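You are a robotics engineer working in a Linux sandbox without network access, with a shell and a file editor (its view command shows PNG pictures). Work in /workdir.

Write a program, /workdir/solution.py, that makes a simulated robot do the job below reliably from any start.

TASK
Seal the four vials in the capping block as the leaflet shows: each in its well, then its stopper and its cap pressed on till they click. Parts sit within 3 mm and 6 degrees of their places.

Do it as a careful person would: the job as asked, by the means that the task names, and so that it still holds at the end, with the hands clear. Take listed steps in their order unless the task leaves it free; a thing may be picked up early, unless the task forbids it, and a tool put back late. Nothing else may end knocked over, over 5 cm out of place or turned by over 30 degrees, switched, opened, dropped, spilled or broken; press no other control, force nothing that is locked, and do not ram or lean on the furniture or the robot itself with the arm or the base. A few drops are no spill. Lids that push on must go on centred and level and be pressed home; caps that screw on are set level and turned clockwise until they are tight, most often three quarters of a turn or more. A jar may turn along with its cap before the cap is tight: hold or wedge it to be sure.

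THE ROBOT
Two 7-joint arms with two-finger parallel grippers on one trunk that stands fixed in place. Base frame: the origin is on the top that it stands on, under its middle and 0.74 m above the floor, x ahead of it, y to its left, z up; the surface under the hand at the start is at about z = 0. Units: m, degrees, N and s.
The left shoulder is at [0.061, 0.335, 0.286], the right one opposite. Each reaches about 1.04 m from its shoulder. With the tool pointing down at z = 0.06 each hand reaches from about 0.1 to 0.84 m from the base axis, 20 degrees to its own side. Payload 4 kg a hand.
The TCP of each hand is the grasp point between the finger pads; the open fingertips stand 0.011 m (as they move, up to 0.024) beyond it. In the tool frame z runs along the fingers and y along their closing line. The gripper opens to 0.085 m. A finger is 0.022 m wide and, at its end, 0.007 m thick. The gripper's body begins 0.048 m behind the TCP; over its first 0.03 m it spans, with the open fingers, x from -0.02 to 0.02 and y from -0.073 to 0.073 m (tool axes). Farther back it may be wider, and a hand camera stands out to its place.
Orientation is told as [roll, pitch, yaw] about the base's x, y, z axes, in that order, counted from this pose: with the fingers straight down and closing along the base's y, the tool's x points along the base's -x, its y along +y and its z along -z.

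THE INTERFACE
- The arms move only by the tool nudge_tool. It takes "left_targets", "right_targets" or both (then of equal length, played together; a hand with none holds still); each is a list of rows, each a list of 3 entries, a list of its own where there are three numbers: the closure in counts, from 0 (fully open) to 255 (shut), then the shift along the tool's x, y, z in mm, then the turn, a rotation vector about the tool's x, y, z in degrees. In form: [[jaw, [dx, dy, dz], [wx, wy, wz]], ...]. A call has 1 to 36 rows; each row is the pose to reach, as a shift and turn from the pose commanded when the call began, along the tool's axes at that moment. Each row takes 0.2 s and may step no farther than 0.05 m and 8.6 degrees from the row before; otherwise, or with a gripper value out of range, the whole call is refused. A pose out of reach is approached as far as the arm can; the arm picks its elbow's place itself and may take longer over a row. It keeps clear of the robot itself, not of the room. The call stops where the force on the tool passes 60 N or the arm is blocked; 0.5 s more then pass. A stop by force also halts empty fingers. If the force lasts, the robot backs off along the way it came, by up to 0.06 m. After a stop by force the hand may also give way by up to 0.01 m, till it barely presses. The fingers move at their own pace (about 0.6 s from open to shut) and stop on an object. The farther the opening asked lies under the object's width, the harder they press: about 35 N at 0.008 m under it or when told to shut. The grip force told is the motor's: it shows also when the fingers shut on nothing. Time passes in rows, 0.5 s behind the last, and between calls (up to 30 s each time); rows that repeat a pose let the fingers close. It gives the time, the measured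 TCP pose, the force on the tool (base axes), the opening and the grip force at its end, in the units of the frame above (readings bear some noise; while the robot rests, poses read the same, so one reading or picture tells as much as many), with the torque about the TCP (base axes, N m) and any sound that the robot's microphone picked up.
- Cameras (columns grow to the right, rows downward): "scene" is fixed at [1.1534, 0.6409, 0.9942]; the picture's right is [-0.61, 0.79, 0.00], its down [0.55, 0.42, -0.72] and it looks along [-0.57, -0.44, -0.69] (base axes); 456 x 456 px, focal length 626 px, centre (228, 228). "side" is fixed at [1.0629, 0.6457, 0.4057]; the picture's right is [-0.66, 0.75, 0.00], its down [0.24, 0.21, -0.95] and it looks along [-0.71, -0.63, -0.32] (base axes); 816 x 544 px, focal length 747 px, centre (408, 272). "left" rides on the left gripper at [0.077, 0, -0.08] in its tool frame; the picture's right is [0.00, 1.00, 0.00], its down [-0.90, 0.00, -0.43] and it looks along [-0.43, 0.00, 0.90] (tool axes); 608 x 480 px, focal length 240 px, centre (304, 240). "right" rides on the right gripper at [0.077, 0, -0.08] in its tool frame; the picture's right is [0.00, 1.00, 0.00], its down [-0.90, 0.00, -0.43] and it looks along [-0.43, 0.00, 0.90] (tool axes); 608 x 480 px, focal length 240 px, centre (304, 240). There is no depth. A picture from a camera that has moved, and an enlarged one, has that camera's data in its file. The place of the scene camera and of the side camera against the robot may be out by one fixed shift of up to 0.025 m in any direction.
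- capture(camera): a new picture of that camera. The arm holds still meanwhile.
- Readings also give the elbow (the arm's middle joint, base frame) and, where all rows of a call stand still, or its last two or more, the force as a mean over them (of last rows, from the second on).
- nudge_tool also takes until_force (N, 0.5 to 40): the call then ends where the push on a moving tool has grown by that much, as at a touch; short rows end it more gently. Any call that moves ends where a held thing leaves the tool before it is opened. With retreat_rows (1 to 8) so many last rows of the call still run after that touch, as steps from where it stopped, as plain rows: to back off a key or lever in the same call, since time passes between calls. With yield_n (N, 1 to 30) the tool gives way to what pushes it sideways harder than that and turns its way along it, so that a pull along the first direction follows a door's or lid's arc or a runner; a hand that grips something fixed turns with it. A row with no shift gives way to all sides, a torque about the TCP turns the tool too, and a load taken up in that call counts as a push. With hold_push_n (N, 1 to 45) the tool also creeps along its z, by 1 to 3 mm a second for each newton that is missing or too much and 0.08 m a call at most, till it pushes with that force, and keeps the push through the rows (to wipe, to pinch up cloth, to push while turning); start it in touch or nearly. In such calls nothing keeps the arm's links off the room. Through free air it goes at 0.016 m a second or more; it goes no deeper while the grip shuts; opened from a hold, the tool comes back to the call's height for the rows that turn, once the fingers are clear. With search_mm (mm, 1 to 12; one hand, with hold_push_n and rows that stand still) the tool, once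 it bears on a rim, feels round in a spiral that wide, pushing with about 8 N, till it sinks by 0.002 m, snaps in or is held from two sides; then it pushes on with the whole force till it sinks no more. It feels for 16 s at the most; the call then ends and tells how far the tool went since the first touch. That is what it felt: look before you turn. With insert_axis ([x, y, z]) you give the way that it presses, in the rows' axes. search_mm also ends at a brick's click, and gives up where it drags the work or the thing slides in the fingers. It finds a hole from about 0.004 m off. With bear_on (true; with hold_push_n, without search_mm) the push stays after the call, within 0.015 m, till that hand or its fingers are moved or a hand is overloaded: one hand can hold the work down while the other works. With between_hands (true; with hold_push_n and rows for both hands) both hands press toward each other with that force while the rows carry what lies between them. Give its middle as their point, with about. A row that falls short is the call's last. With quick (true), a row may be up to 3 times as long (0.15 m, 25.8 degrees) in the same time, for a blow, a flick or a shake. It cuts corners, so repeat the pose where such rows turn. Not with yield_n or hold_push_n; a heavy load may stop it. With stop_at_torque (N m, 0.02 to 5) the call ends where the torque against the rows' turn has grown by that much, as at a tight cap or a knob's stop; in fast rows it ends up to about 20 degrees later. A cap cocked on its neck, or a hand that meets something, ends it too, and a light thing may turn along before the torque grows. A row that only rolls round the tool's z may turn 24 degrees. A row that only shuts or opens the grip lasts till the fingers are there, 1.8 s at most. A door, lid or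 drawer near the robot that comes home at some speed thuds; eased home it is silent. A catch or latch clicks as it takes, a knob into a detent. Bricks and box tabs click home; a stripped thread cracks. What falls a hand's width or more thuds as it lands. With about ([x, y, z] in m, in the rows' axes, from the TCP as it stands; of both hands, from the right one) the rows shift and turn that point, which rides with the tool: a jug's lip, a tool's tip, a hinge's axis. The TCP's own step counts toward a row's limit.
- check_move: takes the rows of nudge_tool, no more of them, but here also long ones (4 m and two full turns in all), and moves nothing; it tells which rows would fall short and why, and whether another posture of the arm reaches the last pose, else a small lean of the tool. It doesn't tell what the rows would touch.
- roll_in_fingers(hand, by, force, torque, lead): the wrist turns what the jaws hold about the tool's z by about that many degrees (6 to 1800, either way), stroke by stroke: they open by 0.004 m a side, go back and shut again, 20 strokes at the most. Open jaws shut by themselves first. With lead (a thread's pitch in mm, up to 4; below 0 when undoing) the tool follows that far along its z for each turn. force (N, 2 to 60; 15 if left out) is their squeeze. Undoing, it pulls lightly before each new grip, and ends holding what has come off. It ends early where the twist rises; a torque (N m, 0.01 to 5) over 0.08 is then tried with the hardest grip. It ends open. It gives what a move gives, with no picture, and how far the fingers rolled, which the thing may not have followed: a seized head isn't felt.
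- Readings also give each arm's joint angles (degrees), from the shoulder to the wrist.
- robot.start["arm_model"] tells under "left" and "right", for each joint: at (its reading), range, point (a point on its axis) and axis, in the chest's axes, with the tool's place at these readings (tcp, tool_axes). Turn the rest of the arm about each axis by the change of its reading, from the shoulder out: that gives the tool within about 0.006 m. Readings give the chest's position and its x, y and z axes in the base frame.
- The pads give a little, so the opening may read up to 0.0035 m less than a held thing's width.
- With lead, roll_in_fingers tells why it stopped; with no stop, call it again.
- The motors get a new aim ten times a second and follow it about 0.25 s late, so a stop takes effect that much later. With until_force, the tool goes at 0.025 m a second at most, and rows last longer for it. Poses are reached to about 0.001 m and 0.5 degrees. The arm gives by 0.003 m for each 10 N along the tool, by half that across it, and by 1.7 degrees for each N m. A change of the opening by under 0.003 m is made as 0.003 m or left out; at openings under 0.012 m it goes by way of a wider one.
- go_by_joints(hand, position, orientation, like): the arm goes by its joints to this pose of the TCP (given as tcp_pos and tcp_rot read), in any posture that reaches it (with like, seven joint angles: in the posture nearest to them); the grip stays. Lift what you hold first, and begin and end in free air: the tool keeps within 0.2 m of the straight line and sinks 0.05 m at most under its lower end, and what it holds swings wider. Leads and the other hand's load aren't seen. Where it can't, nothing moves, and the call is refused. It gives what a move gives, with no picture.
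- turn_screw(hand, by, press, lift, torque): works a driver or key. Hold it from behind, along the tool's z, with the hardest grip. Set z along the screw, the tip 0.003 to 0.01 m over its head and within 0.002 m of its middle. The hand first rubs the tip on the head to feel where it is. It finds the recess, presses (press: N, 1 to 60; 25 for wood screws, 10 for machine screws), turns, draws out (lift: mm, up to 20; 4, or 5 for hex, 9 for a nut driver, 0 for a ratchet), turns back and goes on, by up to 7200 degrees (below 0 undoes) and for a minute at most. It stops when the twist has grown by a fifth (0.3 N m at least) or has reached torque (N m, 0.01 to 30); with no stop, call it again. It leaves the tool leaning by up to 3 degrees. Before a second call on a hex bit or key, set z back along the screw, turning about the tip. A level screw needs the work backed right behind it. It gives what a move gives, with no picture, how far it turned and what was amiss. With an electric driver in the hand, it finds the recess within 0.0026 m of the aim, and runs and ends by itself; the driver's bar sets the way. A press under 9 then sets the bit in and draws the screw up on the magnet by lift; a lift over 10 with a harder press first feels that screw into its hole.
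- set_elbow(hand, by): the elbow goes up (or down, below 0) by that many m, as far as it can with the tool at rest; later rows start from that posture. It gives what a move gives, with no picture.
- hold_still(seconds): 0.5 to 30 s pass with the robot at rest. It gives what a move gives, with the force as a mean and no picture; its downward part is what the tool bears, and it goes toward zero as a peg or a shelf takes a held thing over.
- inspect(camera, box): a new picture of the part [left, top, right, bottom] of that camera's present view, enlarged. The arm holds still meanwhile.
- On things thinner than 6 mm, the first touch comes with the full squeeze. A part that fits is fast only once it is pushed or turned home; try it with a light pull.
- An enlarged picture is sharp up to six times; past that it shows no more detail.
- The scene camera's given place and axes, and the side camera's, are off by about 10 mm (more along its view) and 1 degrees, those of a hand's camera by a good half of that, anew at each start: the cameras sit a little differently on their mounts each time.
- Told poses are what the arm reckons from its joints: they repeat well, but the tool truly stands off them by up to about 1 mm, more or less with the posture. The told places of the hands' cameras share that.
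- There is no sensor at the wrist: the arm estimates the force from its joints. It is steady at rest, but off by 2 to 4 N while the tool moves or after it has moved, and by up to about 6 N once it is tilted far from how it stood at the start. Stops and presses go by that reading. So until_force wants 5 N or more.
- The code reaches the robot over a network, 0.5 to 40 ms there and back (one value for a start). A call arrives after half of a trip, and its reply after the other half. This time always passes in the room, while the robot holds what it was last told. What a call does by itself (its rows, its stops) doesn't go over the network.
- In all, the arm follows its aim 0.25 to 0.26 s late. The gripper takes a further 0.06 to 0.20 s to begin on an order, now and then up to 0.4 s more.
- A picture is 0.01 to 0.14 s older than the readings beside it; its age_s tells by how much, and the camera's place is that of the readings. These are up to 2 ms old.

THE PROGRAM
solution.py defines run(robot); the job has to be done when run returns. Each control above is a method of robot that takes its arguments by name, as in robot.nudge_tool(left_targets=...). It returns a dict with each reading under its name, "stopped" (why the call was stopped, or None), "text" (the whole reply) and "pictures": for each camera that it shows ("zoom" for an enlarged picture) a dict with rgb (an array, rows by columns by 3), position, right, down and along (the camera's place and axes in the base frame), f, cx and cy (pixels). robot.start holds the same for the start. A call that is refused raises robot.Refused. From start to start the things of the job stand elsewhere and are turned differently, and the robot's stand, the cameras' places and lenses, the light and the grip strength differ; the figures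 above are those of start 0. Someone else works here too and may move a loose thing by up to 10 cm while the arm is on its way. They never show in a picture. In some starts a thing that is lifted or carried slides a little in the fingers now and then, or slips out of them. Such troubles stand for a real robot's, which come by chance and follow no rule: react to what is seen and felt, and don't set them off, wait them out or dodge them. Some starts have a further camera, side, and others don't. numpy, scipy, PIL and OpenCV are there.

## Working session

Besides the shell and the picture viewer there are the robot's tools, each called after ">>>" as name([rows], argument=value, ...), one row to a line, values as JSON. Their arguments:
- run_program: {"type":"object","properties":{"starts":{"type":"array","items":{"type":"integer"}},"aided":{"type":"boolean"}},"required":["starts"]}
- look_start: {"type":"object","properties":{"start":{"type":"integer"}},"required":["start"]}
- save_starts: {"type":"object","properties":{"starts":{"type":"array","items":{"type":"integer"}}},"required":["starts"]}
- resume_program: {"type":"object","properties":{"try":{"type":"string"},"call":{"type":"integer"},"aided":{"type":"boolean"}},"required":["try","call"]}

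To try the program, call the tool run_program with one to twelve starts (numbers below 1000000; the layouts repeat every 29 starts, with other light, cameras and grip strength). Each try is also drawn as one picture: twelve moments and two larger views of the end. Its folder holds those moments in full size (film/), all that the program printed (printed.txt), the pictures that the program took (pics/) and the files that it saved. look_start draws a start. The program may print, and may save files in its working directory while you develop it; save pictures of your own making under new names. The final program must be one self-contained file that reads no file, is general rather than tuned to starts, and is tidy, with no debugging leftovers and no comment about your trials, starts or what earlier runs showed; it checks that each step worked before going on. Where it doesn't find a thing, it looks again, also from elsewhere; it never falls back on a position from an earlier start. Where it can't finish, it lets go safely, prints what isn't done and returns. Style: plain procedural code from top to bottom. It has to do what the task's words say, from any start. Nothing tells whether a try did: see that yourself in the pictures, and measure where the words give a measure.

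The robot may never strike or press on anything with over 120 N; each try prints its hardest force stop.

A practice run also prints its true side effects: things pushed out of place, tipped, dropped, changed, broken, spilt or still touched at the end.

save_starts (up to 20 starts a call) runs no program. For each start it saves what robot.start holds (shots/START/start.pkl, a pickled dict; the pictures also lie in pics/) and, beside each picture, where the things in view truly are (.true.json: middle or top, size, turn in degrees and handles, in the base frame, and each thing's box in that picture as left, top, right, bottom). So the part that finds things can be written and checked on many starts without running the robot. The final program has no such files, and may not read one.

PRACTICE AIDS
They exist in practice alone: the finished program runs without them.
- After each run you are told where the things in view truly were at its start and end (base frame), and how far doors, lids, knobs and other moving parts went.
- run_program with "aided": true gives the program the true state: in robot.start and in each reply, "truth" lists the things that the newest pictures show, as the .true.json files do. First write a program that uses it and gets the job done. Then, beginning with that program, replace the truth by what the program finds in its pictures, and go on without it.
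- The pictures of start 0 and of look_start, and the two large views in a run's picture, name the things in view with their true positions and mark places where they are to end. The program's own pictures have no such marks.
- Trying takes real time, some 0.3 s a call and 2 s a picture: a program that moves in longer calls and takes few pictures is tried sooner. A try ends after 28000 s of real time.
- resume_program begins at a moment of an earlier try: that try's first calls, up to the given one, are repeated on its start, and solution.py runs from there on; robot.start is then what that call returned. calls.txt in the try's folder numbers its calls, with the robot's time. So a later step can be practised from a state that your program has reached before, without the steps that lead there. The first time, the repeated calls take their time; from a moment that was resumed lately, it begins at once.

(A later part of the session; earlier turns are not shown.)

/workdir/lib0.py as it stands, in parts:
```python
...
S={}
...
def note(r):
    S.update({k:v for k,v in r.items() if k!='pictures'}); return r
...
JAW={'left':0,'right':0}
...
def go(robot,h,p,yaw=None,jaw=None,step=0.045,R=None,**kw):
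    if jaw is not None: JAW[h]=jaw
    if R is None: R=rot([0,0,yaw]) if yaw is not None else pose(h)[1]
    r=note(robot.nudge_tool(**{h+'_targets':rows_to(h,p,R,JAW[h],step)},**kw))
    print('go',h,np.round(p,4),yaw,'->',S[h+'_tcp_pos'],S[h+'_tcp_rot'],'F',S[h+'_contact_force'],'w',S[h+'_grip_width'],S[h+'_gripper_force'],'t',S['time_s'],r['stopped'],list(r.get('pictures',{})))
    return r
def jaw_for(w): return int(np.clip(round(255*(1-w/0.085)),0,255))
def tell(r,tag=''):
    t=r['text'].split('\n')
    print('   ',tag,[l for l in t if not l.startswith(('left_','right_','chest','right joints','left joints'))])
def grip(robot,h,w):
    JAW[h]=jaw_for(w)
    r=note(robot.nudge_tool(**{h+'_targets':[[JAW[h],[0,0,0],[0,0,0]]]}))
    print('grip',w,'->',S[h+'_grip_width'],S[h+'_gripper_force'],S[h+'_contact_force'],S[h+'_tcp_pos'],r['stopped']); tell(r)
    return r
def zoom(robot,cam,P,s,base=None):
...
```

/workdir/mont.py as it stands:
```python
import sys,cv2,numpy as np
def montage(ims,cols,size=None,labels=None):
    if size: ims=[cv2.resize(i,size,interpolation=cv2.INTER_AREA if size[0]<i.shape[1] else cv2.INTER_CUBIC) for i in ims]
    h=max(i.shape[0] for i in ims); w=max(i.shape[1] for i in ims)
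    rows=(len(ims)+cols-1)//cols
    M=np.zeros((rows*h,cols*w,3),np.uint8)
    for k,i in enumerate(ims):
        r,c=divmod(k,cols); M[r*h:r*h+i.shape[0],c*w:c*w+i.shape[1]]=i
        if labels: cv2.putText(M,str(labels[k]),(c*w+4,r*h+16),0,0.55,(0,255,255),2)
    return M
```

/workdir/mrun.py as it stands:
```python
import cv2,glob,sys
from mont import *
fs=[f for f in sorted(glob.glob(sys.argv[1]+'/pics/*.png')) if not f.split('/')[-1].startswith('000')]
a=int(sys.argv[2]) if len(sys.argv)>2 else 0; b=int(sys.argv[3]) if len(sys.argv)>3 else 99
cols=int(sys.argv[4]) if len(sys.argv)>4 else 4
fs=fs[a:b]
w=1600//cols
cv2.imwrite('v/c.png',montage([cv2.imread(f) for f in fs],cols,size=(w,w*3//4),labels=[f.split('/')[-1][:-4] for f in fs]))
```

View /workdir/v/c.png

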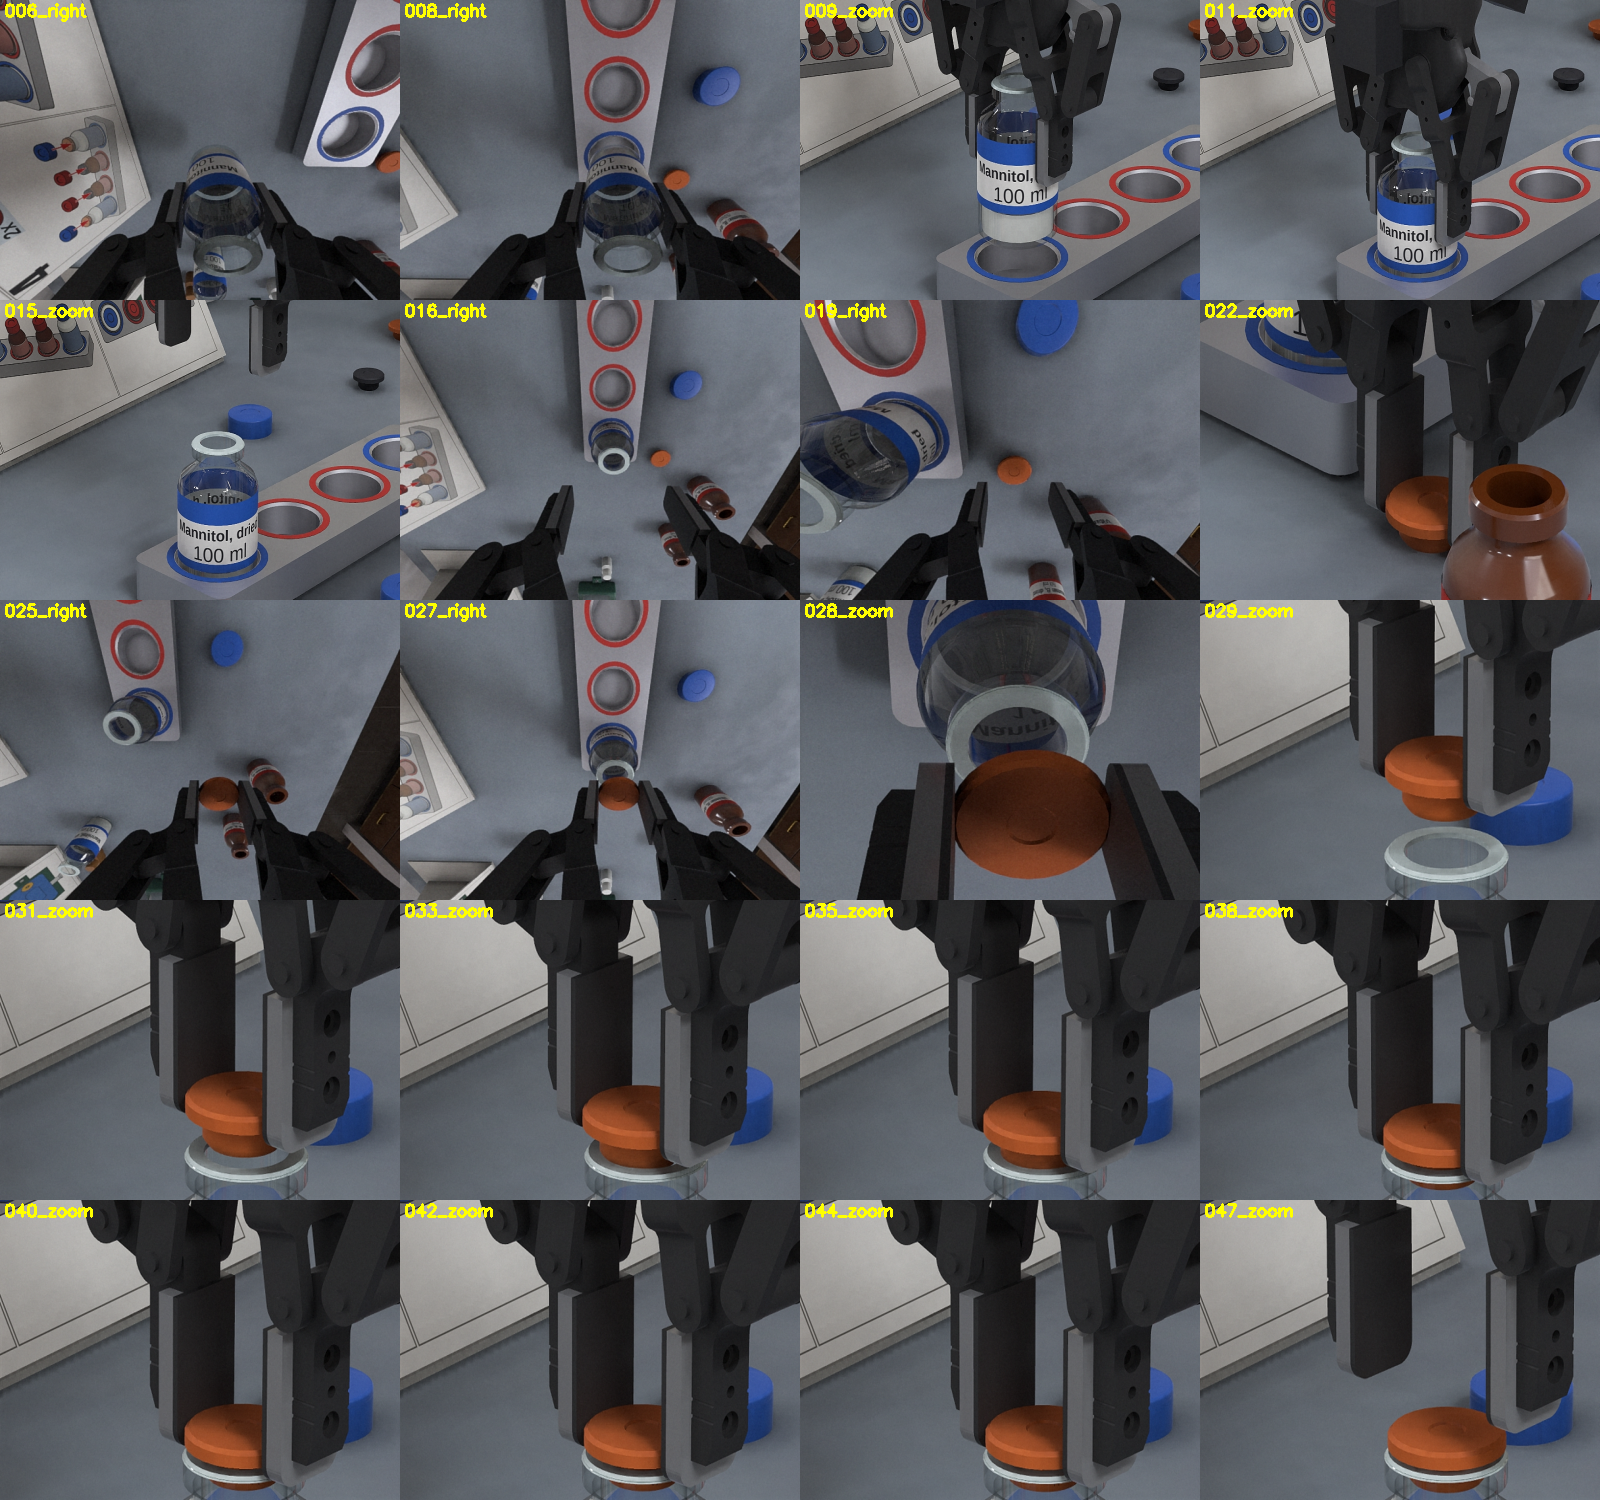

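```bash
cd /workdir; cat > exp1.py <<'E'
def run(robot):
    note(robot.start); h='right'; JAW[h]=jaw_for(0.045)
    side=robot.capture(camera='side')['pictures']['side']
    W=[0.477,0.1]
    grip(robot,h,0.0)
    go(robot,h,W+[0.123],0)
    for k in range(8):
        r=note(robot.nudge_tool(right_targets=[[255,[0,0,1.5],[0,0,0]]])); print(S[h+'_tcp_pos'],S[h+'_contact_force']); tell(r)
    zoom(robot,'side',W+[0.10],30,side)
    note(robot.nudge_tool(right_targets=[[255,[0,0,-30],[0,0,0]]]))
    zoom(robot,'side',W+[0.10],30,side)
    P=[0.406,0.195]
    go(robot,h,P+[0.15],0,jaw=jaw_for(0.05))
    go(robot,h,P+[0.05],0)
    go(robot,h,P+[0.026],0)
    grip(robot,h,0.03)
    go(robot,h,P+[0.15],0)
    go(robot,h,W+[0.14],0)
    robot.inspect(camera=h,box=[240,220,400,346])
    zoom(robot,'side',W+[0.10],30,side)
    go(robot,h,W+[0.122],0)
    for k in range(14):
        r=note(robot.nudge_tool(right_targets=[[JAW[h],[0,0,1.5],[0,0,0]]])); print(S[h+'_tcp_pos'],S[h+'_contact_force']); tell(r)
        if k%3==0: zoom(robot,'side',W+[0.10],30,side)
    grip(robot,h,0.05)
    note(robot.nudge_tool(right_targets=[[JAW[h],[0,0,-40],[0,0,0]]]))
    zoom(robot,'side',W+[0.10],30,side)
E
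cat lib0.py exp1.py > solution.py
```

```text
(no output)
```

>>> resume_program(try="006_start0", call=42, aided=true)

```text
start 0: the program ran to its end; ended at 58 s after 45 calls; force stops 0; side effects: none; picture: runs/007_start0/film.png
truly, at the start (base frame, m): vial capping block middle [0.375, 0.1, 0.013], turned -180.0 degrees; large clear vial middle [0.501, -0.038, 0.044], turned 48.0 degrees; small amber vial middle [0.576, 0.259, 0.035], turned 58.0 degrees; small amber vial middle [0.699, 0.227, 0.035], turned 179.0 degrees; large clear vial middle [0.713, -0.037, 0.044], turned -5.0 degrees; orange vial stopper middle [0.517, 0.18, 0.006], turned 51.0 degrees; blue vial cap middle [0.27, -0.052, 0.007], turned -53.0 degrees; black vial stopper middle [0.134, -0.035, 0.006], turned 95.0 degrees; red vial cap middle [0.27, 0.203, 0.007], turned 113.0 degrees; black vial stopper middle [0.073, 0.067, 0.006], turned -173.0 degrees; red vial cap middle [0.184, 0.105, 0.007], turned 78.0 degrees; orange vial stopper middle [0.012, -0.083, 0.006], turned 58.0 degrees; blue vial cap middle [0.406, 0.195, 0.007], turned -58.0 degrees; vial sealing leaflet middle [0.39, -0.241, 0.133], turned -174.0 degrees
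truly, at the end (base frame, m): vial capping block middle [0.375, 0.1, 0.013], turned -180.0 degrees; large clear vial middle [0.477, 0.1, 0.05], turned 47.0 degrees; small amber vial middle [0.576, 0.259, 0.035], turned 58.0 degrees; small amber vial middle [0.699, 0.227, 0.035], turned 179.0 degrees; large clear vial middle [0.713, -0.037, 0.044], turned -5.0 degrees; orange vial stopper middle [0.477, 0.101, 0.093], turned 53.0 degrees; blue vial cap middle [0.27, -0.052, 0.007], turned -53.0 degrees; black vial stopper middle [0.134, -0.035, 0.006], turned 95.0 degrees; red vial cap middle [0.27, 0.203, 0.007], turned 113.0 degrees; black vial stopper middle [0.073, 0.067, 0.006], turned -173.0 degrees; red vial cap middle [0.184, 0.105, 0.007], turned 78.0 degrees; orange vial stopper middle [0.012, -0.083, 0.006], turned 58.0 degrees; blue vial cap middle [0.477, 0.101, 0.096], turned -59.0 degrees; vial sealing leaflet middle [0.39, -0.241, 0.133], turned -174.0 degrees; white pump rotor middle [0.83, 0.1, 0.018], turned -180.0 degrees; cracked brown pump rotor middle [0.815, -0.07, 0.018], turned -180.0 degrees
 None []
  truth [('large clear vial', [0.477, 0.1, 0.05], 0, [0.006, 0.094]), ('orange vial stopper', [0.477, 0.1, 0.093], 0, [0.087, 0.099]), ('blue vial cap', [0.476, 0.1, 0.121], 0, [0.114, 0.128])]
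go right [0.477 0.1   0.122] 0 -> [0.4765, 0.1003, 0.1224] [0.0, 0.1, -0.1] F [0.5, 0.8, 0.8] w 0.036 20.7 t 44.6 None []
[0.4766, 0.1, 0.1204] [0.3, 1.0, 1.2]
     ['time_s: 45.3']
  truth [('large clear vial', [0.477, 0.1, 0.05], 0, [0.006, 0.094]), ('orange vial stopper', [0.477, 0.1, 0.093], 0, [0.087, 0.099]), ('blue vial cap', [0.476, 0.1, 0.102], 3, [0.094, 0.11])]
[0.4768, 0.1004, 0.1186] [-0.9, 0.7, 2.1]
     ['time_s: 46.0']
[0.4767, 0.0986, 0.1176] [-1.5, 0.8, 2.6]
     ['time_s: 47.5']
[0.4769, 0.099, 0.1152] [-1.4, 0.3, 2.4]
     ['time_s: 48.2']
  truth [('large clear vial', [0.477, 0.1, 0.05], 1, [0.006, 0.095]), ('orange vial stopper', [0.476, 0.099, 0.094], 1, [0.087, 0.1]), ('blue vial cap', [0.476, 0.099, 0.097], 3, [0.089, 0.105])]
[0.4771, 0.0994, 0.1149] [-2.0, 0.3, 3.9]
     ['time_s: 48.9']
[0.4774, 0.0997, 0.1147] [-0.9, 0.6, 6.1]
     ['time_s: 49.6']
[0.4775, 0.0998, 0.1145] [-1.0, 0.5, 8.2]
     ['time_s: 50.4']
  truth [('large clear vial', [0.477, 0.1, 0.05], 0, [0.006, 0.094]), ('orange vial stopper', [0.477, 0.1, 0.094], 2, [0.087, 0.1]), ('blue vial cap', [0.477, 0.1, 0.096], 3, [0.088, 0.104])]
[0.4777, 0.0997, 0.1143] [-0.7, 0.9, 9.2]
     ['time_s: 51.1']
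[0.4778, 0.0998, 0.1142] [-1.4, 0.3, 11.1]
     ['time_s: 51.8']
[0.4778, 0.1, 0.1142] [-1.8, -0.1, 12.6]
     ['time_s: 52.5']
  truth [('large clear vial', [0.477, 0.1, 0.05], 0, [0.006, 0.094]), ('orange vial stopper', [0.477, 0.1, 0.093], 0, [0.087, 0.099]), ('blue vial cap', [0.477, 0.1, 0.095], 0, [0.089, 0.102])]
[0.4782, 0.1004, 0.1137] [-2.2, -0.9, 15.5]
     ['time_s: 53.2']
[0.4779, 0.1005, 0.1132] [-1.8, -0.2, 16.2]
     ['time_s: 54.0']
[0.478, 0.1006, 0.1121] [-1.2, -0.5, 17.2]
     ['time_s: 54.7']
  truth [('large clear vial', [0.477, 0.1, 0.05], 0, [0.006, 0.094]), ('orange vial stopper', [0.478, 0.101, 0.093], 0, [0.087, 0.099]), ('blue vial cap', [0.477, 0.101, 0.095], 0, [0.089, 0.102])]
[0.4782, 0.1008, 0.1114] [-1.7, 0.2, 17.4]
     ['time_s: 55.4']
grip 0.05 -> 0.0499 0.0 [-0.1, 1.1, 2.2] [0.4781, 0.101, 0.1111] None
     ['time_s: 56.8', 'heard: snap']
  truth [('large clear vial', [0.477, 0.1, 0.05], 0, [0.006, 0.094]), ('orange vial stopper', [0.477, 0.101, 0.093], 0, [0.087, 0.099]), ('blue vial cap', [0.477, 0.101, 0.096], 0, [0.089, 0.102])]
```

```bash
cd /workdir; cut -c1-260 runs/007_start0/printed.txt | head -30; python3 mrun.py runs/007_start0
```

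```text
grip 0.0 -> 0.0 27.7 [0.4, -0.1, -0.1] [0.4764, 0.0999, 0.1303] None
     ['time_s: 28.1']
go right [0.477 0.1   0.123] 0 -> [0.4775, 0.0997, 0.1232] [0.0, -0.1, 0.0] F [0.5, 0.0, 3.4] w 0.0 24.5 t 28.8 None []
[0.4776, 0.0998, 0.1232] [0.1, -0.6, 6.0]
     ['time_s: 29.5']
[0.4779, 0.1001, 0.1232] [-0.1, -0.8, 7.4]
     ['time_s: 30.2']
[0.4781, 0.1004, 0.1231] [-0.2, -1.3, 10.1]
     ['time_s: 30.9']
[0.4782, 0.1004, 0.1231] [-0.2, -1.4, 11.5]
     ['time_s: 31.7']
[0.4785, 0.1006, 0.123] [-0.6, -2.1, 14.2]
     ['time_s: 32.4']
[0.4789, 0.1005, 0.1229] [-1.2, -2.8, 15.6]
     ['time_s: 33.1']
[0.479, 0.1012, 0.1231] [-1.7, -3.0, 18.0]
     ['time_s: 33.8']
[0.4789, 0.1012, 0.123] [-1.4, -3.2, 19.4]
     ['time_s: 34.5']
  truth [('large clear vial', [0.478, 0.101, 0.05], 1, [0.006, 0.094]), ('orange vial stopper', [0.478, 0.101, 0.093], 0, [0.087, 0.099])]
  truth [('large clear vial', [0.477, 0.1, 0.05], 0, [0.006, 0.094]), ('orange vial stopper', [0.477, 0.1, 0.093], 0, [0.087, 0.099])]
go right [0.406 0.195 0.15 ] 0 -> [0.4061, 0.1945, 0.149] [-0.2, -0.2, 0.2] F [-1.0, 0.0, 1.7] w 0.0496 0.1 t 36.4 None []
go right [0.406 0.195 0.05 ] 0 -> [0.4065, 0.196, 0.0516] [0.0, -0.1, 0.2] F [0.1, 0.9, 0.4] w 0.0496 0.1 t 37.5 None []
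go right [0.406 0.195 0.026] 0 -> [0.4064, 0.1953, 0.0261] [0.4, 0.2, -0.3] F [-0.4, 0.2, 2.1] w 0.0496 0.0 t 39.0 None []
grip 0.03 -> 0.036 20.4 [-0.4, 0.2, 2.2] [0.4063, 0.1952, 0.0258] None
     ['time_s: 40.1']
go right [0.406 0.195 0.15 ] 0 -> [0.4054, 0.1959, 0.1493] [-0.4, -0.2, 0.1] F [0.5, 0.3, 1.8] w 0.036 21.0 t 41.9 None []
go right [0.477 0.1   0.14 ] 0 -> [0.4768, 0.1003, 0.14] [0.0, 0.1, -0.1] F [0.3, -0.2, 1.0] w 0.036 20.6 t 43.8 None []
  truth [('large clear vial', [0.477, 0.1, 0.05], 0, [0.006, 0.094]), ('orange vial stopper', [0.477, 0.1, 0.093], 0, [0.087, 0.099]), ('blue vial cap', [0.476, 0.1, 0.121], 0, [0.114, 0.128])]
go right [0.477 0.1   0.122] 0 -> [0.4765, 0.1003, 0.1224] [0.0, 0.1, -0.1] F [0.5, 0.8, 0.8] w 0.036 20.7 t 44.6 None []
```

View /workdir/v/c.png

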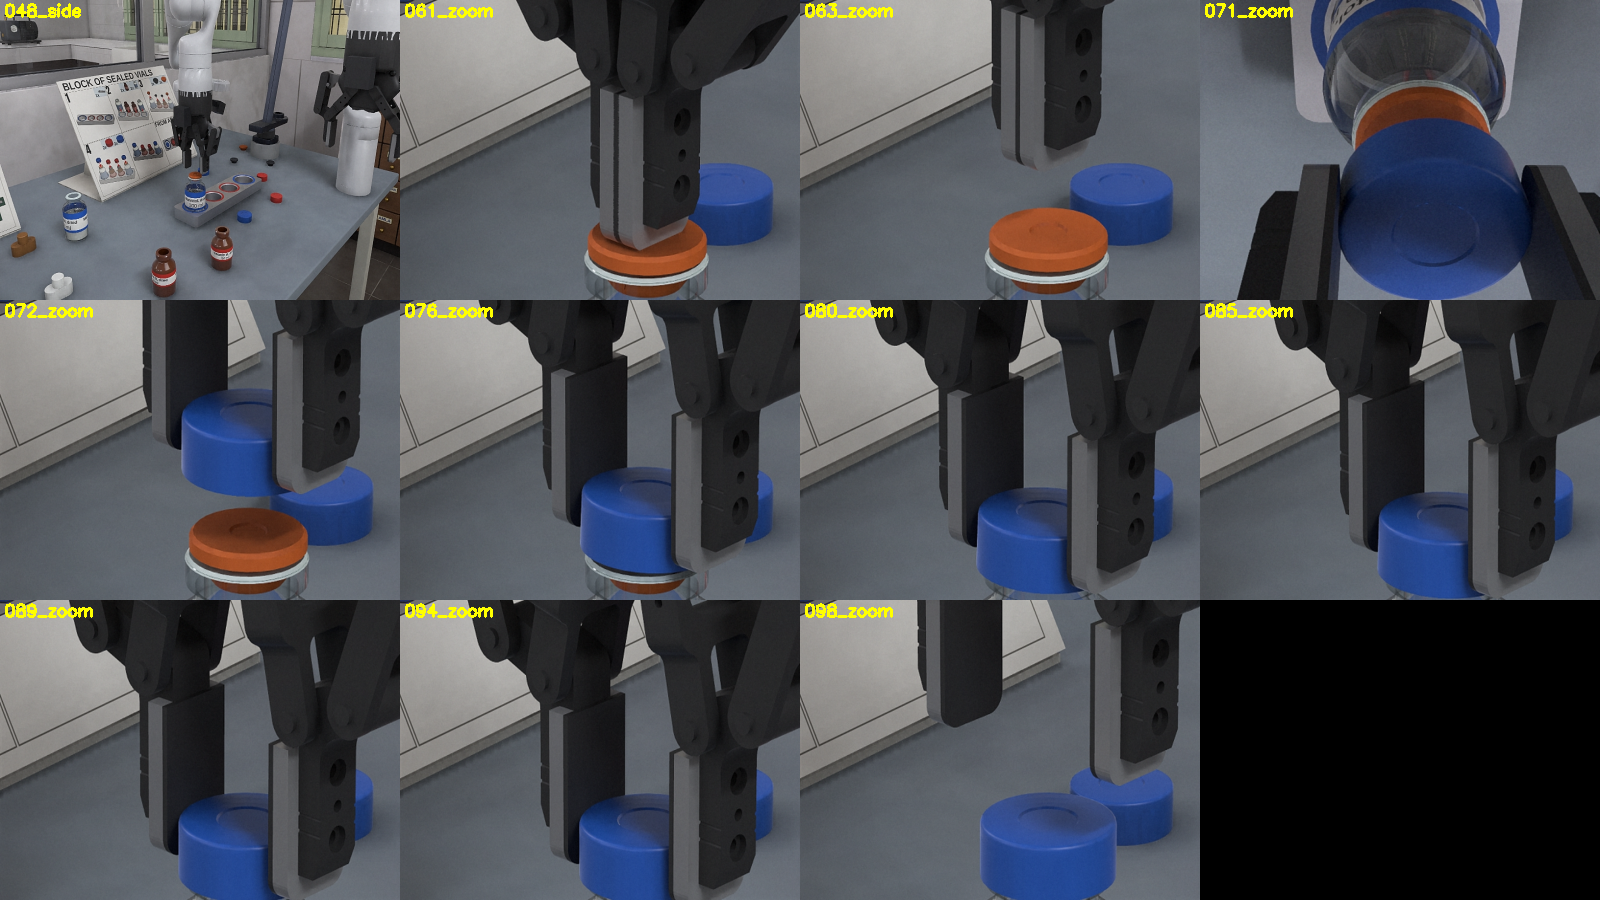

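```bash
cd /workdir; cat >> lib0.py <<'E'
class Log:
    def __init__(s,r): s.r=r; s.start=r.start; s.Refused=r.Refused
    def __getattr__(s,n):
        f=getattr(s.r,n)
        def g(**k):
            r=f(**k)
            if 'heard' in r['text']: print('  !!!',n,[l for l in r['text'].split('\n') if 'heard' in l], r.get('heard'))
            return r
        return g
E
cat > exp1.py <<'E'
def run(robot):
    robot=Log(robot)
    note(robot.start); h='right'; JAW[h]=jaw_for(0.045)
    side=robot.capture(camera='side')['pictures']['side']
    W=[0.477,0.1]
    note(robot.nudge_tool(right_targets=[[JAW[h],[0,0,-20],[0,0,0]]]))
    grip(robot,h,0.0)
    go(robot,h,W+[0.123],0)
    for k in range(12):
        r=note(robot.nudge_tool(right_targets=[[255,[0,0,2.5],[0,0,0]]])); print(S[h+'_tcp_pos'],S[h+'_contact_force'],r['stopped'])
    zoom(robot,'side',W+[0.10],30,side)
    for k in range(8):
        r=note(robot.nudge_tool(right_targets=[[255,[0,0,-5],[0,0,0]]])); print(S[h+'_tcp_pos'],S[h+'_contact_force'],r['stopped'])
    zoom(robot,'side',W+[0.10],30,side)
    robot.hold_still(seconds=2)
E
cat lib0.py exp1.py > solution.py; tail -8 runs/006_start0/calls.txt
```

```text
36 23.0 s inspect
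37 23.8 s nudge_tool
38 23.8 s inspect
39 24.5 s nudge_tool
40 24.5 s inspect
41 26.1 s nudge_tool
42 26.9 s nudge_tool
43 26.9 s inspect
```

>>> resume_program(try="006_start0", call=41, aided=true)

```text
start 0: the program ran to its end; ended at 46 s after 27 calls; force stops 0; side effects: none; picture: runs/008_start0/film.png
truly, at the start (base frame, m): vial capping block middle [0.375, 0.1, 0.013], turned -180.0 degrees; large clear vial middle [0.501, -0.038, 0.044], turned 48.0 degrees; small amber vial middle [0.576, 0.259, 0.035], turned 58.0 degrees; small amber vial middle [0.699, 0.227, 0.035], turned 179.0 degrees; large clear vial middle [0.713, -0.037, 0.044], turned -5.0 degrees; orange vial stopper middle [0.517, 0.18, 0.006], turned 51.0 degrees; blue vial cap middle [0.27, -0.052, 0.007], turned -53.0 degrees; black vial stopper middle [0.134, -0.035, 0.006], turned 95.0 degrees; red vial cap middle [0.27, 0.203, 0.007], turned 113.0 degrees; black vial stopper middle [0.073, 0.067, 0.006], turned -173.0 degrees; red vial cap middle [0.184, 0.105, 0.007], turned 78.0 degrees; orange vial stopper middle [0.012, -0.083, 0.006], turned 58.0 degrees; blue vial cap middle [0.406, 0.195, 0.007], turned -58.0 degrees; vial sealing leaflet middle [0.39, -0.241, 0.133], turned -174.0 degrees
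truly, at the end (base frame, m): vial capping block middle [0.375, 0.1, 0.013], turned -180.0 degrees; large clear vial middle [0.478, 0.101, 0.05], turned 47.0 degrees; small amber vial middle [0.576, 0.259, 0.035], turned 58.0 degrees; small amber vial middle [0.699, 0.227, 0.035], turned 179.0 degrees; large clear vial middle [0.713, -0.037, 0.044], turned -5.0 degrees; orange vial stopper middle [0.478, 0.101, 0.092], turned 53.0 degrees; blue vial cap middle [0.27, -0.052, 0.007], turned -53.0 degrees; black vial stopper middle [0.134, -0.035, 0.006], turned 95.0 degrees; red vial cap middle [0.27, 0.203, 0.007], turned 113.0 degrees; black vial stopper middle [0.073, 0.067, 0.006], turned -173.0 degrees; red vial cap middle [0.184, 0.105, 0.007], turned 78.0 degrees; orange vial stopper middle [0.012, -0.083, 0.006], turned 58.0 degrees; blue vial cap middle [0.406, 0.195, 0.007], turned -58.0 degrees; vial sealing leaflet middle [0.39, -0.241, 0.133], turned -174.0 degrees; white pump rotor middle [0.83, 0.1, 0.018], turned -180.0 degrees; cracked brown pump rotor middle [0.815, -0.07, 0.018], turned -180.0 degrees
grip 0.0 -> 0.0 28.3 [1.2, 0.3, 0.4] [0.4763, 0.0999, 0.127] None
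     ['time_s: 27.9']
go right [0.477 0.1   0.123] 0 -> [0.4771, 0.1002, 0.1236] [0.0, -0.1, -0.1] F [0.3, 0.6, 2.1] w 0.0 28.0 t 28.8 None []
[0.4771, 0.1006, 0.1232] [-0.2, 0.2, 5.1] None
[0.478, 0.1011, 0.1231] [-0.8, -1.7, 9.9] None
[0.4783, 0.1011, 0.1231] [-1.6, -1.8, 12.8] None
[0.4784, 0.1013, 0.123] [-2.0, -2.2, 16.9] None
[0.4785, 0.1014, 0.1229] [-2.1, -2.4, 19.5] None
  !!! nudge_tool ['heard: snap'] snap
[0.4783, 0.1008, 0.1219] [-3.3, -4.0, 23.3] None
[0.4785, 0.1011, 0.1219] [-3.4, -4.8, 25.9] None
[0.4786, 0.1017, 0.1221] [-4.6, -6.3, 30.4] None
[0.4788, 0.1018, 0.1221] [-5.5, -7.4, 33.5] None
[0.4789, 0.1019, 0.122] [-6.4, -8.6, 37.5] None
[0.4789, 0.1018, 0.122] [-6.5, -8.6, 40.5] None
[0.479, 0.1019, 0.122] [-7.4, -9.8, 44.8] None
  truth [('large clear vial', [0.478, 0.101, 0.05], 1, [0.006, 0.094]), ('orange vial stopper', [0.479, 0.101, 0.092], 1, [0.086, 0.098])]
[0.4788, 0.1018, 0.122] [-5.9, -7.8, 37.7] None
[0.4786, 0.1016, 0.122] [-3.7, -5.8, 30.0] None
[0.4786, 0.1015, 0.122] [-2.7, -4.6, 23.0] None
[0.4782, 0.1014, 0.1221] [-1.2, -2.4, 15.7] None
[0.4779, 0.1011, 0.1221] [0.5, 1.0, 7.8] None
[0.4772, 0.0997, 0.1231] [0.1, 0.6, 1.5] None
[0.4771, 0.0996, 0.1288] [0.7, -0.3, 0.1] None
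[0.4776, 0.0998, 0.1339] [0.0, -0.2, 1.4] None
  truth [('large clear vial', [0.478, 0.101, 0.05], 0, [0.006, 0.094]), ('orange vial stopper', [0.478, 0.101, 0.092], 0, [0.086, 0.098])]
```

```bash
cd /workdir; cat > exp1.py <<'E'
def press(robot,h,W,z,side):
    grip(robot,h,0.0)
    go(robot,h,W+[z+0.005],0)
    n=0
    for k in range(14):
        r=note(robot.nudge_tool(right_targets=[[255,[0,0,2.5],[0,0,0]]])); print(S[h+'_tcp_pos'],S[h+'_contact_force'],r['stopped']); n+=1
        if S[h+'_contact_force'][2]>38: break
    note(robot.nudge_tool(right_targets=[[255,[0,0,-25],[0,0,0]],[255,[0,0,-50],[0,0,0]]]))
    zoom(robot,'side',W+[z-0.024],30,side)
def run(robot):
    robot=Log(robot)
    note(robot.start); h='right'; JAW[h]=255
    side=robot.capture(camera='side')['pictures']['side']
    W=[0.477,0.1]
    P=[0.406,0.195]
    go(robot,h,W+[0.15],0)
    go(robot,h,P+[0.15],0,jaw=jaw_for(0.05))
    go(robot,h,P+[0.05],0)
    go(robot,h,P+[0.026],0)
    grip(robot,h,0.03)
    go(robot,h,P+[0.15],0)
    go(robot,h,W+[0.14],0)
    go(robot,h,W+[0.10],0,until_force=5)
    grip(robot,h,0.05)
    go(robot,h,W+[0.14],0)
    zoom(robot,'side',W+[0.10],30,side)
    press(robot,h,W,0.102+0.024,side)
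    V=[0.576,0.259]; W=[0.409,0.1]
    go(robot,h,[0.477,0.1,0.2],0)
    go(robot,h,V+[0.2],0,jaw=jaw_for(0.06))
    go(robot,h,V+[0.05],0)
    grip(robot,h,0.034)
    go(robot,h,V+[0.16],0)
    go(robot,h,W+[0.16],0)
    go(robot,h,W+[0.085],0)
    robot.capture(camera=h)
    go(robot,h,W+[0.04],0,until_force=6)
    grip(robot,h,0.06)
    go(robot,h,W+[0.16],0)
    zoom(robot,'side',W+[0.07],40,side)
    for P,w,zg,top in [([0.134,-0.035],0.027,0.0295,0.081),([0.184,0.105],0.032,0.026,0.084)]:
        go(robot,h,P+[0.16],0,jaw=jaw_for(w+0.015))
        go(robot,h,P+[0.06],0)
        go(robot,h,P+[zg],0)
        grip(robot,h,w-0.008)
        go(robot,h,P+[0.16],0)
        go(robot,h,W+[0.16],0)
        go(robot,h,W+[0.125],0)
        robot.inspect(camera=h,box=[240,200,400,326])
        go(robot,h,W+[0.085],0,until_force=5)
        zoom(robot,'side',W+[0.08],30,side)
        grip(robot,h,w+0.012)
        go(robot,h,W+[0.125],0)
        zoom(robot,'side',W+[0.08],30,side)
        press(robot,h,W,top+0.024,side)
        go(robot,h,W+[0.16],0)
E
cat lib0.py exp1.py > solution.py; tail -3 runs/008_start0/calls.txt
```

```text
66 43.0 s nudge_tool
67 43.0 s inspect
68 45.6 s hold_still
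```

>>> resume_program(try="008_start0", call=68, aided=true)

```text
start 0: the program ran to its end; ended at 140 s after 104 calls; force stops 0; side effects: none; picture: runs/009_start0/film.png
truly, at the start (base frame, m): vial capping block middle [0.375, 0.1, 0.013], turned -180.0 degrees; large clear vial middle [0.501, -0.038, 0.044], turned 48.0 degrees; small amber vial middle [0.576, 0.259, 0.035], turned 58.0 degrees; small amber vial middle [0.699, 0.227, 0.035], turned 179.0 degrees; large clear vial middle [0.713, -0.037, 0.044], turned -5.0 degrees; orange vial stopper middle [0.517, 0.18, 0.006], turned 51.0 degrees; blue vial cap middle [0.27, -0.052, 0.007], turned -53.0 degrees; black vial stopper middle [0.134, -0.035, 0.006], turned 95.0 degrees; red vial cap middle [0.27, 0.203, 0.007], turned 113.0 degrees; black vial stopper middle [0.073, 0.067, 0.006], turned -173.0 degrees; red vial cap middle [0.184, 0.105, 0.007], turned 78.0 degrees; orange vial stopper middle [0.012, -0.083, 0.006], turned 58.0 degrees; blue vial cap middle [0.406, 0.195, 0.007], turned -58.0 degrees; vial sealing leaflet middle [0.39, -0.241, 0.133], turned -174.0 degrees
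truly, at the end (base frame, m): vial capping block middle [0.375, 0.1, 0.013], turned -180.0 degrees; large clear vial middle [0.478, 0.101, 0.05], turned 47.0 degrees; small amber vial middle [0.576, 0.259, 0.035], turned 58.0 degrees; small amber vial middle [0.699, 0.227, 0.035], turned 179.0 degrees; large clear vial middle [0.713, -0.037, 0.044], turned -5.0 degrees; orange vial stopper middle [0.478, 0.101, 0.092], turned 53.0 degrees; blue vial cap middle [0.27, -0.052, 0.007], turned -53.0 degrees; black vial stopper middle [0.41, 0.089, 0.015], turned 105.0 degrees; red vial cap middle [0.27, 0.203, 0.007], turned 113.0 degrees; black vial stopper middle [0.073, 0.067, 0.006], turned -173.0 degrees; red vial cap middle [0.414, 0.099, 0.022], turned 105.0 degrees; orange vial stopper middle [0.012, -0.083, 0.006], turned 58.0 degrees; blue vial cap middle [0.478, 0.101, 0.094], turned -54.0 degrees; vial sealing leaflet middle [0.39, -0.241, 0.133], turned -174.0 degrees; white pump rotor middle [0.83, 0.1, 0.018], turned -180.0 degrees
0.0] F [0.8, 1.0, 2.1] w 0.0467 0.1 t 114.6 None []
go right [0.184 0.105 0.06 ] 0 -> [0.1829, 0.1049, 0.0598] [-0.2, 0.2, 0.0] F [-0.5, -0.7, 1.8] w 0.0467 0.0 t 115.7 None []
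go right [0.184 0.105 0.026] 0 -> [0.1852, 0.1053, 0.0261] [0.1, -0.2, 0.0] F [-1.1, -0.1, 2.3] w 0.0467 0.1 t 116.4 None []
grip 0.024 -> 0.0323 34.1 [-1.0, -0.1, 1.9] [0.1852, 0.1054, 0.026] None
     ['time_s: 117.8']
go right [0.184 0.105 0.16 ] 0 -> [0.1834, 0.1044, 0.1603] [0.3, 0.0, 0.0] F [0.7, 1.2, 0.2] w 0.0323 34.7 t 118.9 None []
go right [0.409 0.1   0.16 ] 0 -> [0.4094, 0.1002, 0.1591] [-0.3, 0.0, 0.0] F [0.2, 1.0, 0.0] w 0.0323 34.1 t 121.4 None []
go right [0.409 0.1   0.125] 0 -> [0.4083, 0.1004, 0.1255] [0.2, 0.3, 0.0] F [-0.6, 0.1, 1.7] w 0.0323 34.3 t 122.1 None []
go right [0.409 0.1   0.085] 0 -> [0.4091, 0.0996, 0.0842] [-0.1, -0.3, 0.0] F [-0.2, 0.4, 1.3] w 0.0323 34.4 t 124.3 None []
  truth [('black vial stopper', [0.41, 0.088, 0.015], 37, [0.001, 0.029]), ('red vial cap', [0.408, 0.1, 0.065], 0, [0.058, 0.072])]
grip 0.044 -> 0.0445 0.0 [-1.4, -0.4, 0.8] [0.4096, 0.0986, 0.0836] None
     ['time_s: 126.0']
go right [0.409 0.1   0.125] 0 -> [0.4092, 0.1008, 0.1249] [0.2, 0.2, 0.0] F [0.3, 0.0, 1.0] w 0.0445 0.1 t 126.7 None []
  truth [('black vial stopper', [0.41, 0.089, 0.015], 32, [0.002, 0.028]), ('red vial cap', [0.414, 0.099, 0.022], 40, [0.003, 0.04])]
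grip 0.0 -> 0.0 28.0 [-0.6, -0.2, 0.9] [0.4095, 0.1009, 0.126] None
     ['time_s: 127.8']
go right [0.409 0.1   0.113] 0 -> [0.4082, 0.1005, 0.1129] [-0.3, -0.1, 0.0] F [-0.7, 0.4, 1.9] w 0.0 28.2 t 128.5 None []
[0.4084, 0.0999, 0.1105] [-1.0, 1.0, 3.1] None
[0.4082, 0.1001, 0.108] [-1.0, 0.4, 2.4] None
[0.4093, 0.0996, 0.1052] [-0.6, -0.2, 2.4] None
[0.4087, 0.0997, 0.1029] [-0.6, 0.5, 2.0] None
[0.4087, 0.0999, 0.1] [0.8, 1.3, 3.5] None
[0.4086, 0.0999, 0.0975] [0.2, -0.7, 2.8] None
[0.4087, 0.0999, 0.0954] [-0.2, 1.1, 3.5] None
[0.4088, 0.1, 0.0927] [0.0, 0.1, 3.0] None
[0.4086, 0.0996, 0.0899] [-0.9, -0.3, 1.2] None
[0.4088, 0.0996, 0.0878] [-1.1, -0.6, 0.9] None
[0.409, 0.0998, 0.0852] [-0.9, 0.5, 1.7] None
[0.4088, 0.0999, 0.0824] [0.8, 0.6, 1.8] None
[0.4089, 0.0998, 0.0798] [0.0, 1.1, 2.1] None
[0.4091, 0.0999, 0.0778] [0.6, 1.1, 1.7] None
  truth [('black vial stopper', [0.41, 0.089, 0.015], 32, [0.002, 0.028]), ('red vial cap', [0.414, 0.099, 0.022], 40, [0.003, 0.04])]
go right [0.409 0.1   0.16 ] 0 -> [0.4091, 0.1005, 0.1592] [0.1, 0.2, 0.0] F [-0.2, -0.8, 1.2] w 0.0 27.6 t 140.1 None []
```

```bash
cd /workdir; grep -v "time_s" runs/009_start0/printed.txt | cut -c1-250 | sed 's/large clear vial/LV/g;s/small amber vial/SV/g;s/ vial / /g' | grep -v "^go.*0.16\b" | head -120; python3 mrun.py runs/009_start0
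```

```text
go right [0.477 0.1   0.15 ] 0 -> [0.4762, 0.1, 0.1494] [0.0, 0.3, -0.2] F [-0.1, 0.3, 0.3] w 0.0 28.1 t 46.3 None []
go right [0.406 0.195 0.15 ] 0 -> [0.4067, 0.1944, 0.1504] [-0.1, -0.4, 0.0] F [-0.6, -0.6, 2.5] w 0.0496 0.1 t 47.4 None []
go right [0.406 0.195 0.05 ] 0 -> [0.4055, 0.1965, 0.0501] [0.2, 0.2, 0.1] F [-0.7, 1.0, 1.0] w 0.0496 0.1 t 48.5 None []
go right [0.406 0.195 0.026] 0 -> [0.4059, 0.1948, 0.0265] [-0.1, -0.1, 0.1] F [0.1, -0.3, 0.8] w 0.0496 0.1 t 50.0 None []
grip 0.03 -> 0.036 20.7 [0.1, -0.3, 0.9] [0.4059, 0.1948, 0.0262] None
go right [0.406 0.195 0.15 ] 0 -> [0.4062, 0.1946, 0.1505] [0.0, -0.1, 0.1] F [-0.6, 0.8, -0.1] w 0.036 20.7 t 52.2 None []
go right [0.477 0.1   0.14 ] 0 -> [0.4752, 0.1005, 0.1389] [0.3, 0.2, -0.2] F [-0.2, -0.2, 1.3] w 0.036 20.7 t 53.3 None []
go right [0.477 0.1   0.1  ] 0 -> [0.4779, 0.1002, 0.1151] [0.1, 0.1, -0.3] F [0.1, 0.6, 2.5] w 0.036 20.9 t 55.2 stopped in row 1 (right hand): the force on the tool changed by as much as was asked; the commanded pose now lies on the row's line, as 
grip 0.05 -> 0.0499 0.1 [0.0, -1.1, 1.8] [0.4777, 0.0998, 0.1147] None
go right [0.477 0.1   0.14 ] 0 -> [0.4769, 0.0994, 0.1393] [-0.3, -0.2, 0.2] F [-1.4, 0.7, 0.1] w 0.0499 0.1 t 56.8 None []
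  truth [('LV', [0.478, 0.101, 0.05], 0, [0.006, 0.094]), ('orange stopper', [0.478, 0.101, 0.092], 0, [0.086, 0.098]), ('blue cap', [0.478, 0.101, 0.096], 0, [0.089, 0.102])]
grip 0.0 -> 0.0 26.1 [-0.5, 1.2, 1.1] [0.4768, 0.1001, 0.1401] None
go right [0.477 0.1   0.131] 0 -> [0.4772, 0.1, 0.1308] [0.1, 0.1, 0.2] F [0.2, -0.4, 2.1] w 0.0 26.1 t 58.9 None []
[0.4771, 0.0997, 0.1282] [0.3, -0.2, 2.8] None
[0.4772, 0.1001, 0.1262] [-0.7, 0.6, 4.7] None
[0.4772, 0.1002, 0.126] [-0.7, 0.4, 8.9] None
[0.4775, 0.1004, 0.1259] [-1.7, -0.3, 11.6] None
  !!! nudge_tool ['heard: snap'] snap
[0.4774, 0.1004, 0.125] [-2.4, -2.0, 13.3] None
[0.4777, 0.1004, 0.1249] [-3.2, -3.3, 17.6] None
[0.4779, 0.1005, 0.1249] [-3.9, -4.1, 20.5] None
[0.478, 0.1005, 0.1247] [-4.7, -4.7, 24.7] None
[0.4781, 0.1005, 0.1247] [-5.3, -5.5, 27.8] None
[0.4784, 0.1006, 0.1247] [-6.4, -6.7, 32.1] None
[0.4786, 0.1006, 0.1246] [-7.2, -7.5, 35.2] None
[0.4789, 0.1007, 0.1245] [-8.3, -8.8, 39.6] None
  truth [('LV', [0.478, 0.101, 0.05], 0, [0.006, 0.094]), ('orange stopper', [0.478, 0.101, 0.092], 0, [0.086, 0.098]), ('blue cap', [0.478, 0.101, 0.094], 0, [0.088, 0.101])]
go right [0.477 0.1   0.2  ] 0 -> [0.477, 0.1, 0.1992] [0.0, 0.2, -0.3] F [0.1, 1.5, 2.1] w 0.0 26.0 t 70.2 None []
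go right [0.576 0.259 0.2  ] 0 -> [0.5315, 0.1878, 0.2004] [0.0, -0.1, 0.1] F [0.1, -0.2, 1.3] w 0.0605 0.0 t 72.6 None []
go right [0.576 0.259 0.05 ] 0 -> [0.5336, 0.1922, 0.1897] [0.1, -0.3, 0.0] F [0.6, -0.4, 1.6] w 0.0605 0.0 t 74.0 None []
grip 0.034 -> 0.0344 0.0 [0.6, -0.3, 1.6] [0.5336, 0.1922, 0.1897] None
go right [0.409 0.1   0.085] 0 -> [0.4094, 0.1011, 0.085] [0.1, 0.0, 0.0] F [-1.0, 1.4, 1.7] w 0.0344 0.0 t 80.2 None []
go right [0.409 0.1   0.04 ] 0 -> [0.408, 0.0997, 0.0495] [0.2, 0.1, -0.1] F [-1.0, -0.2, 4.4] w 0.0344 0.2 t 82.5 stopped in row 2 (right hand): the force on the tool changed by as much as was asked; the commanded pose now lies on the row's line, as
grip 0.06 -> 0.0605 0.0 [-0.2, -0.2, 2.5] [0.4086, 0.1, 0.0494] None
  truth []
go right [ 0.134 -0.035  0.06 ] 0 -> [0.1337, -0.0341, 0.0594] [0.2, 0.0, -0.1] F [0.2, 1.3, 1.7] w 0.0424 0.1 t 88.0 None []
go right [ 0.134  -0.035   0.0295] 0 -> [0.1345, -0.0351, 0.0297] [0.0, 0.1, 0.3] F [0.5, -0.4, 2.4] w 0.0424 0.1 t 88.7 None []
grip 0.019 -> 0.0259 20.4 [0.3, 0.2, 1.8] [0.1343, -0.0354, 0.0306] None
go right [0.409 0.1   0.125] 0 -> [0.4097, 0.1003, 0.1255] [0.2, -0.4, -0.1] F [-0.5, -0.3, 2.8] w 0.0259 20.1 t 94.8 None []
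go right [0.409 0.1   0.085] 0 -> [0.4095, 0.1001, 0.085] [-0.2, 0.0, -0.1] F [0.5, -0.4, 2.0] w 0.0259 19.9 t 97.8 None []
  truth [('black stopper', [0.409, 0.1, 0.062], 3, [0.055, 0.068])]
grip 0.039 -> 0.0397 0.0 [-0.1, -0.1, 2.1] [0.4095, 0.1001, 0.0849] None
go right [0.409 0.1   0.125] 0 -> [0.4089, 0.1, 0.1255] [-0.1, -0.1, 0.0] F [-0.7, 0.1, 0.7] w 0.0397 0.0 t 99.4 None []
  truth [('black stopper', [0.41, 0.088, 0.015], 37, [0.001, 0.029])]
grip 0.0 -> 0.0 28.2 [0.0, 0.5, 1.1] [0.4089, 0.0998, 0.1246] None
go right [0.409 0.1   0.11 ] 0 -> [0.4088, 0.1004, 0.11] [0.3, 0.2, 0.0] F [-0.3, 1.6, 2.0] w 0.0 28.3 t 101.2 None []
[0.4087, 0.1, 0.1077] [-0.1, 1.5, 2.7] None
[0.4085, 0.1001, 0.1054] [0.1, 1.0, 2.6] None
[0.4083, 0.1, 0.1029] [0.2, 0.7, 2.6] None
[0.4085, 0.1001, 0.1006] [0.0, -0.1, 1.8] None
[0.4088, 0.1004, 0.0979] [0.0, -0.4, 1.7] None
[0.4086, 0.1005, 0.0953] [0.4, 0.1, 1.7] None
[0.4086, 0.1006, 0.0929] [-0.9, 0.6, 1.6] None
[0.4084, 0.1004, 0.0905] [-0.9, 0.9, 2.6] None
[0.4084, 0.1003, 0.0883] [-1.3, 0.0, 2.8] None
[0.4084, 0.1004, 0.0844] [-0.1, -0.2, 3.4] None
[0.4092, 0.0997, 0.0824] [-0.1, -1.0, 3.8] None
[0.4081, 0.1004, 0.0802] [0.0, 0.1, 2.9] None
[0.4085, 0.1001, 0.078] [0.3, 0.4, 2.4] None
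[0.4083, 0.1005, 0.0758] [0.6, -0.1, 2.4] None
  truth [('black stopper', [0.41, 0.088, 0.015], 37, [0.001, 0.029])]
go right [0.184 0.105 0.06 ] 0 -> [0.1829, 0.1049, 0.0598] [-0.2, 0.2, 0.0] F [-0.5, -0.7, 1.8] w 0.0467 0.0 t 115.7 None []
go right [0.184 0.105 0.026] 0 -> [0.1852, 0.1053, 0.0261] [0.1, -0.2, 0.0] F [-1.1, -0.1, 2.3] w 0.0467 0.1 t 116.4 None []
grip 0.024 -> 0.0323 34.1 [-1.0, -0.1, 1.9] [0.1852, 0.1054, 0.026] None
go right [0.409 0.1   0.125] 0 -> [0.4083, 0.1004, 0.1255] [0.2, 0.3, 0.0] F [-0.6, 0.1, 1.7] w 0.0323 34.3 t 122.1 None []
go right [0.409 0.1   0.085] 0 -> [0.4091, 0.0996, 0.0842] [-0.1, -0.3, 0.0] F [-0.2, 0.4, 1.3] w 0.0323 34.4 t 124.3 None []
  truth [('black stopper', [0.41, 0.088, 0.015], 37, [0.001, 0.029]), ('red cap', [0.408, 0.1, 0.065], 0, [0.058, 0.072])]
grip 0.044 -> 0.0445 0.0 [-1.4, -0.4, 0.8] [0.4096, 0.0986, 0.0836] None
go right [0.409 0.1   0.125] 0 -> [0.4092, 0.1008, 0.1249] [0.2, 0.2, 0.0] F [0.3, 0.0, 1.0] w 0.0445 0.1 t 126.7 None []
  truth [('black stopper', [0.41, 0.089, 0.015], 32, [0.002, 0.028]), ('red cap', [0.414, 0.099, 0.022], 40, [0.003, 0.04])]
grip 0.0 -> 0.0 28.0 [-0.6, -0.2, 0.9] [0.4095, 0.1009, 0.126] None
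go right [0.409 0.1   0.113] 0 -> [0.4082, 0.1005, 0.1129] [-0.3, -0.1, 0.0] F [-0.7, 0.4, 1.9] w 0.0 28.2 t 128.5 None []
[0.4084, 0.0999, 0.1105] [-1.0, 1.0, 3.1] None
[0.4082, 0.1001, 0.108] [-1.0, 0.4, 2.4] None
[0.4093, 0.0996, 0.1052] [-0.6, -0.2, 2.4] None
[0.4087, 0.0997, 0.1029] [-0.6, 0.5, 2.0] None
[0.4087, 0.0999, 0.1] [0.8, 1.3, 3.5] None
[0.4086, 0.0999, 0.0975] [0.2, -0.7, 2.8] None
[0.4087, 0.0999, 0.0954] [-0.2, 1.1, 3.5] None
[0.4088, 0.1, 0.0927] [0.0, 0.1, 3.0] None
[0.4086, 0.0996, 0.0899] [-0.9, -0.3, 1.2] None
[0.4088, 0.0996, 0.0878] [-1.1, -0.6, 0.9] None
[0.409, 0.0998, 0.0852] [-0.9, 0.5, 1.7] None
[0.4088, 0.0999, 0.0824] [0.8, 0.6, 1.8] None
[0.4089, 0.0998, 0.0798] [0.0, 1.1, 2.1] None
[0.4091, 0.0999, 0.0778] [0.6, 1.1, 1.7] None
  truth [('black stopper', [0.41, 0.089, 0.015], 32, [0.002, 0.028]), ('red cap', [0.414, 0.099, 0.022], 40, [0.003, 0.04])]
```

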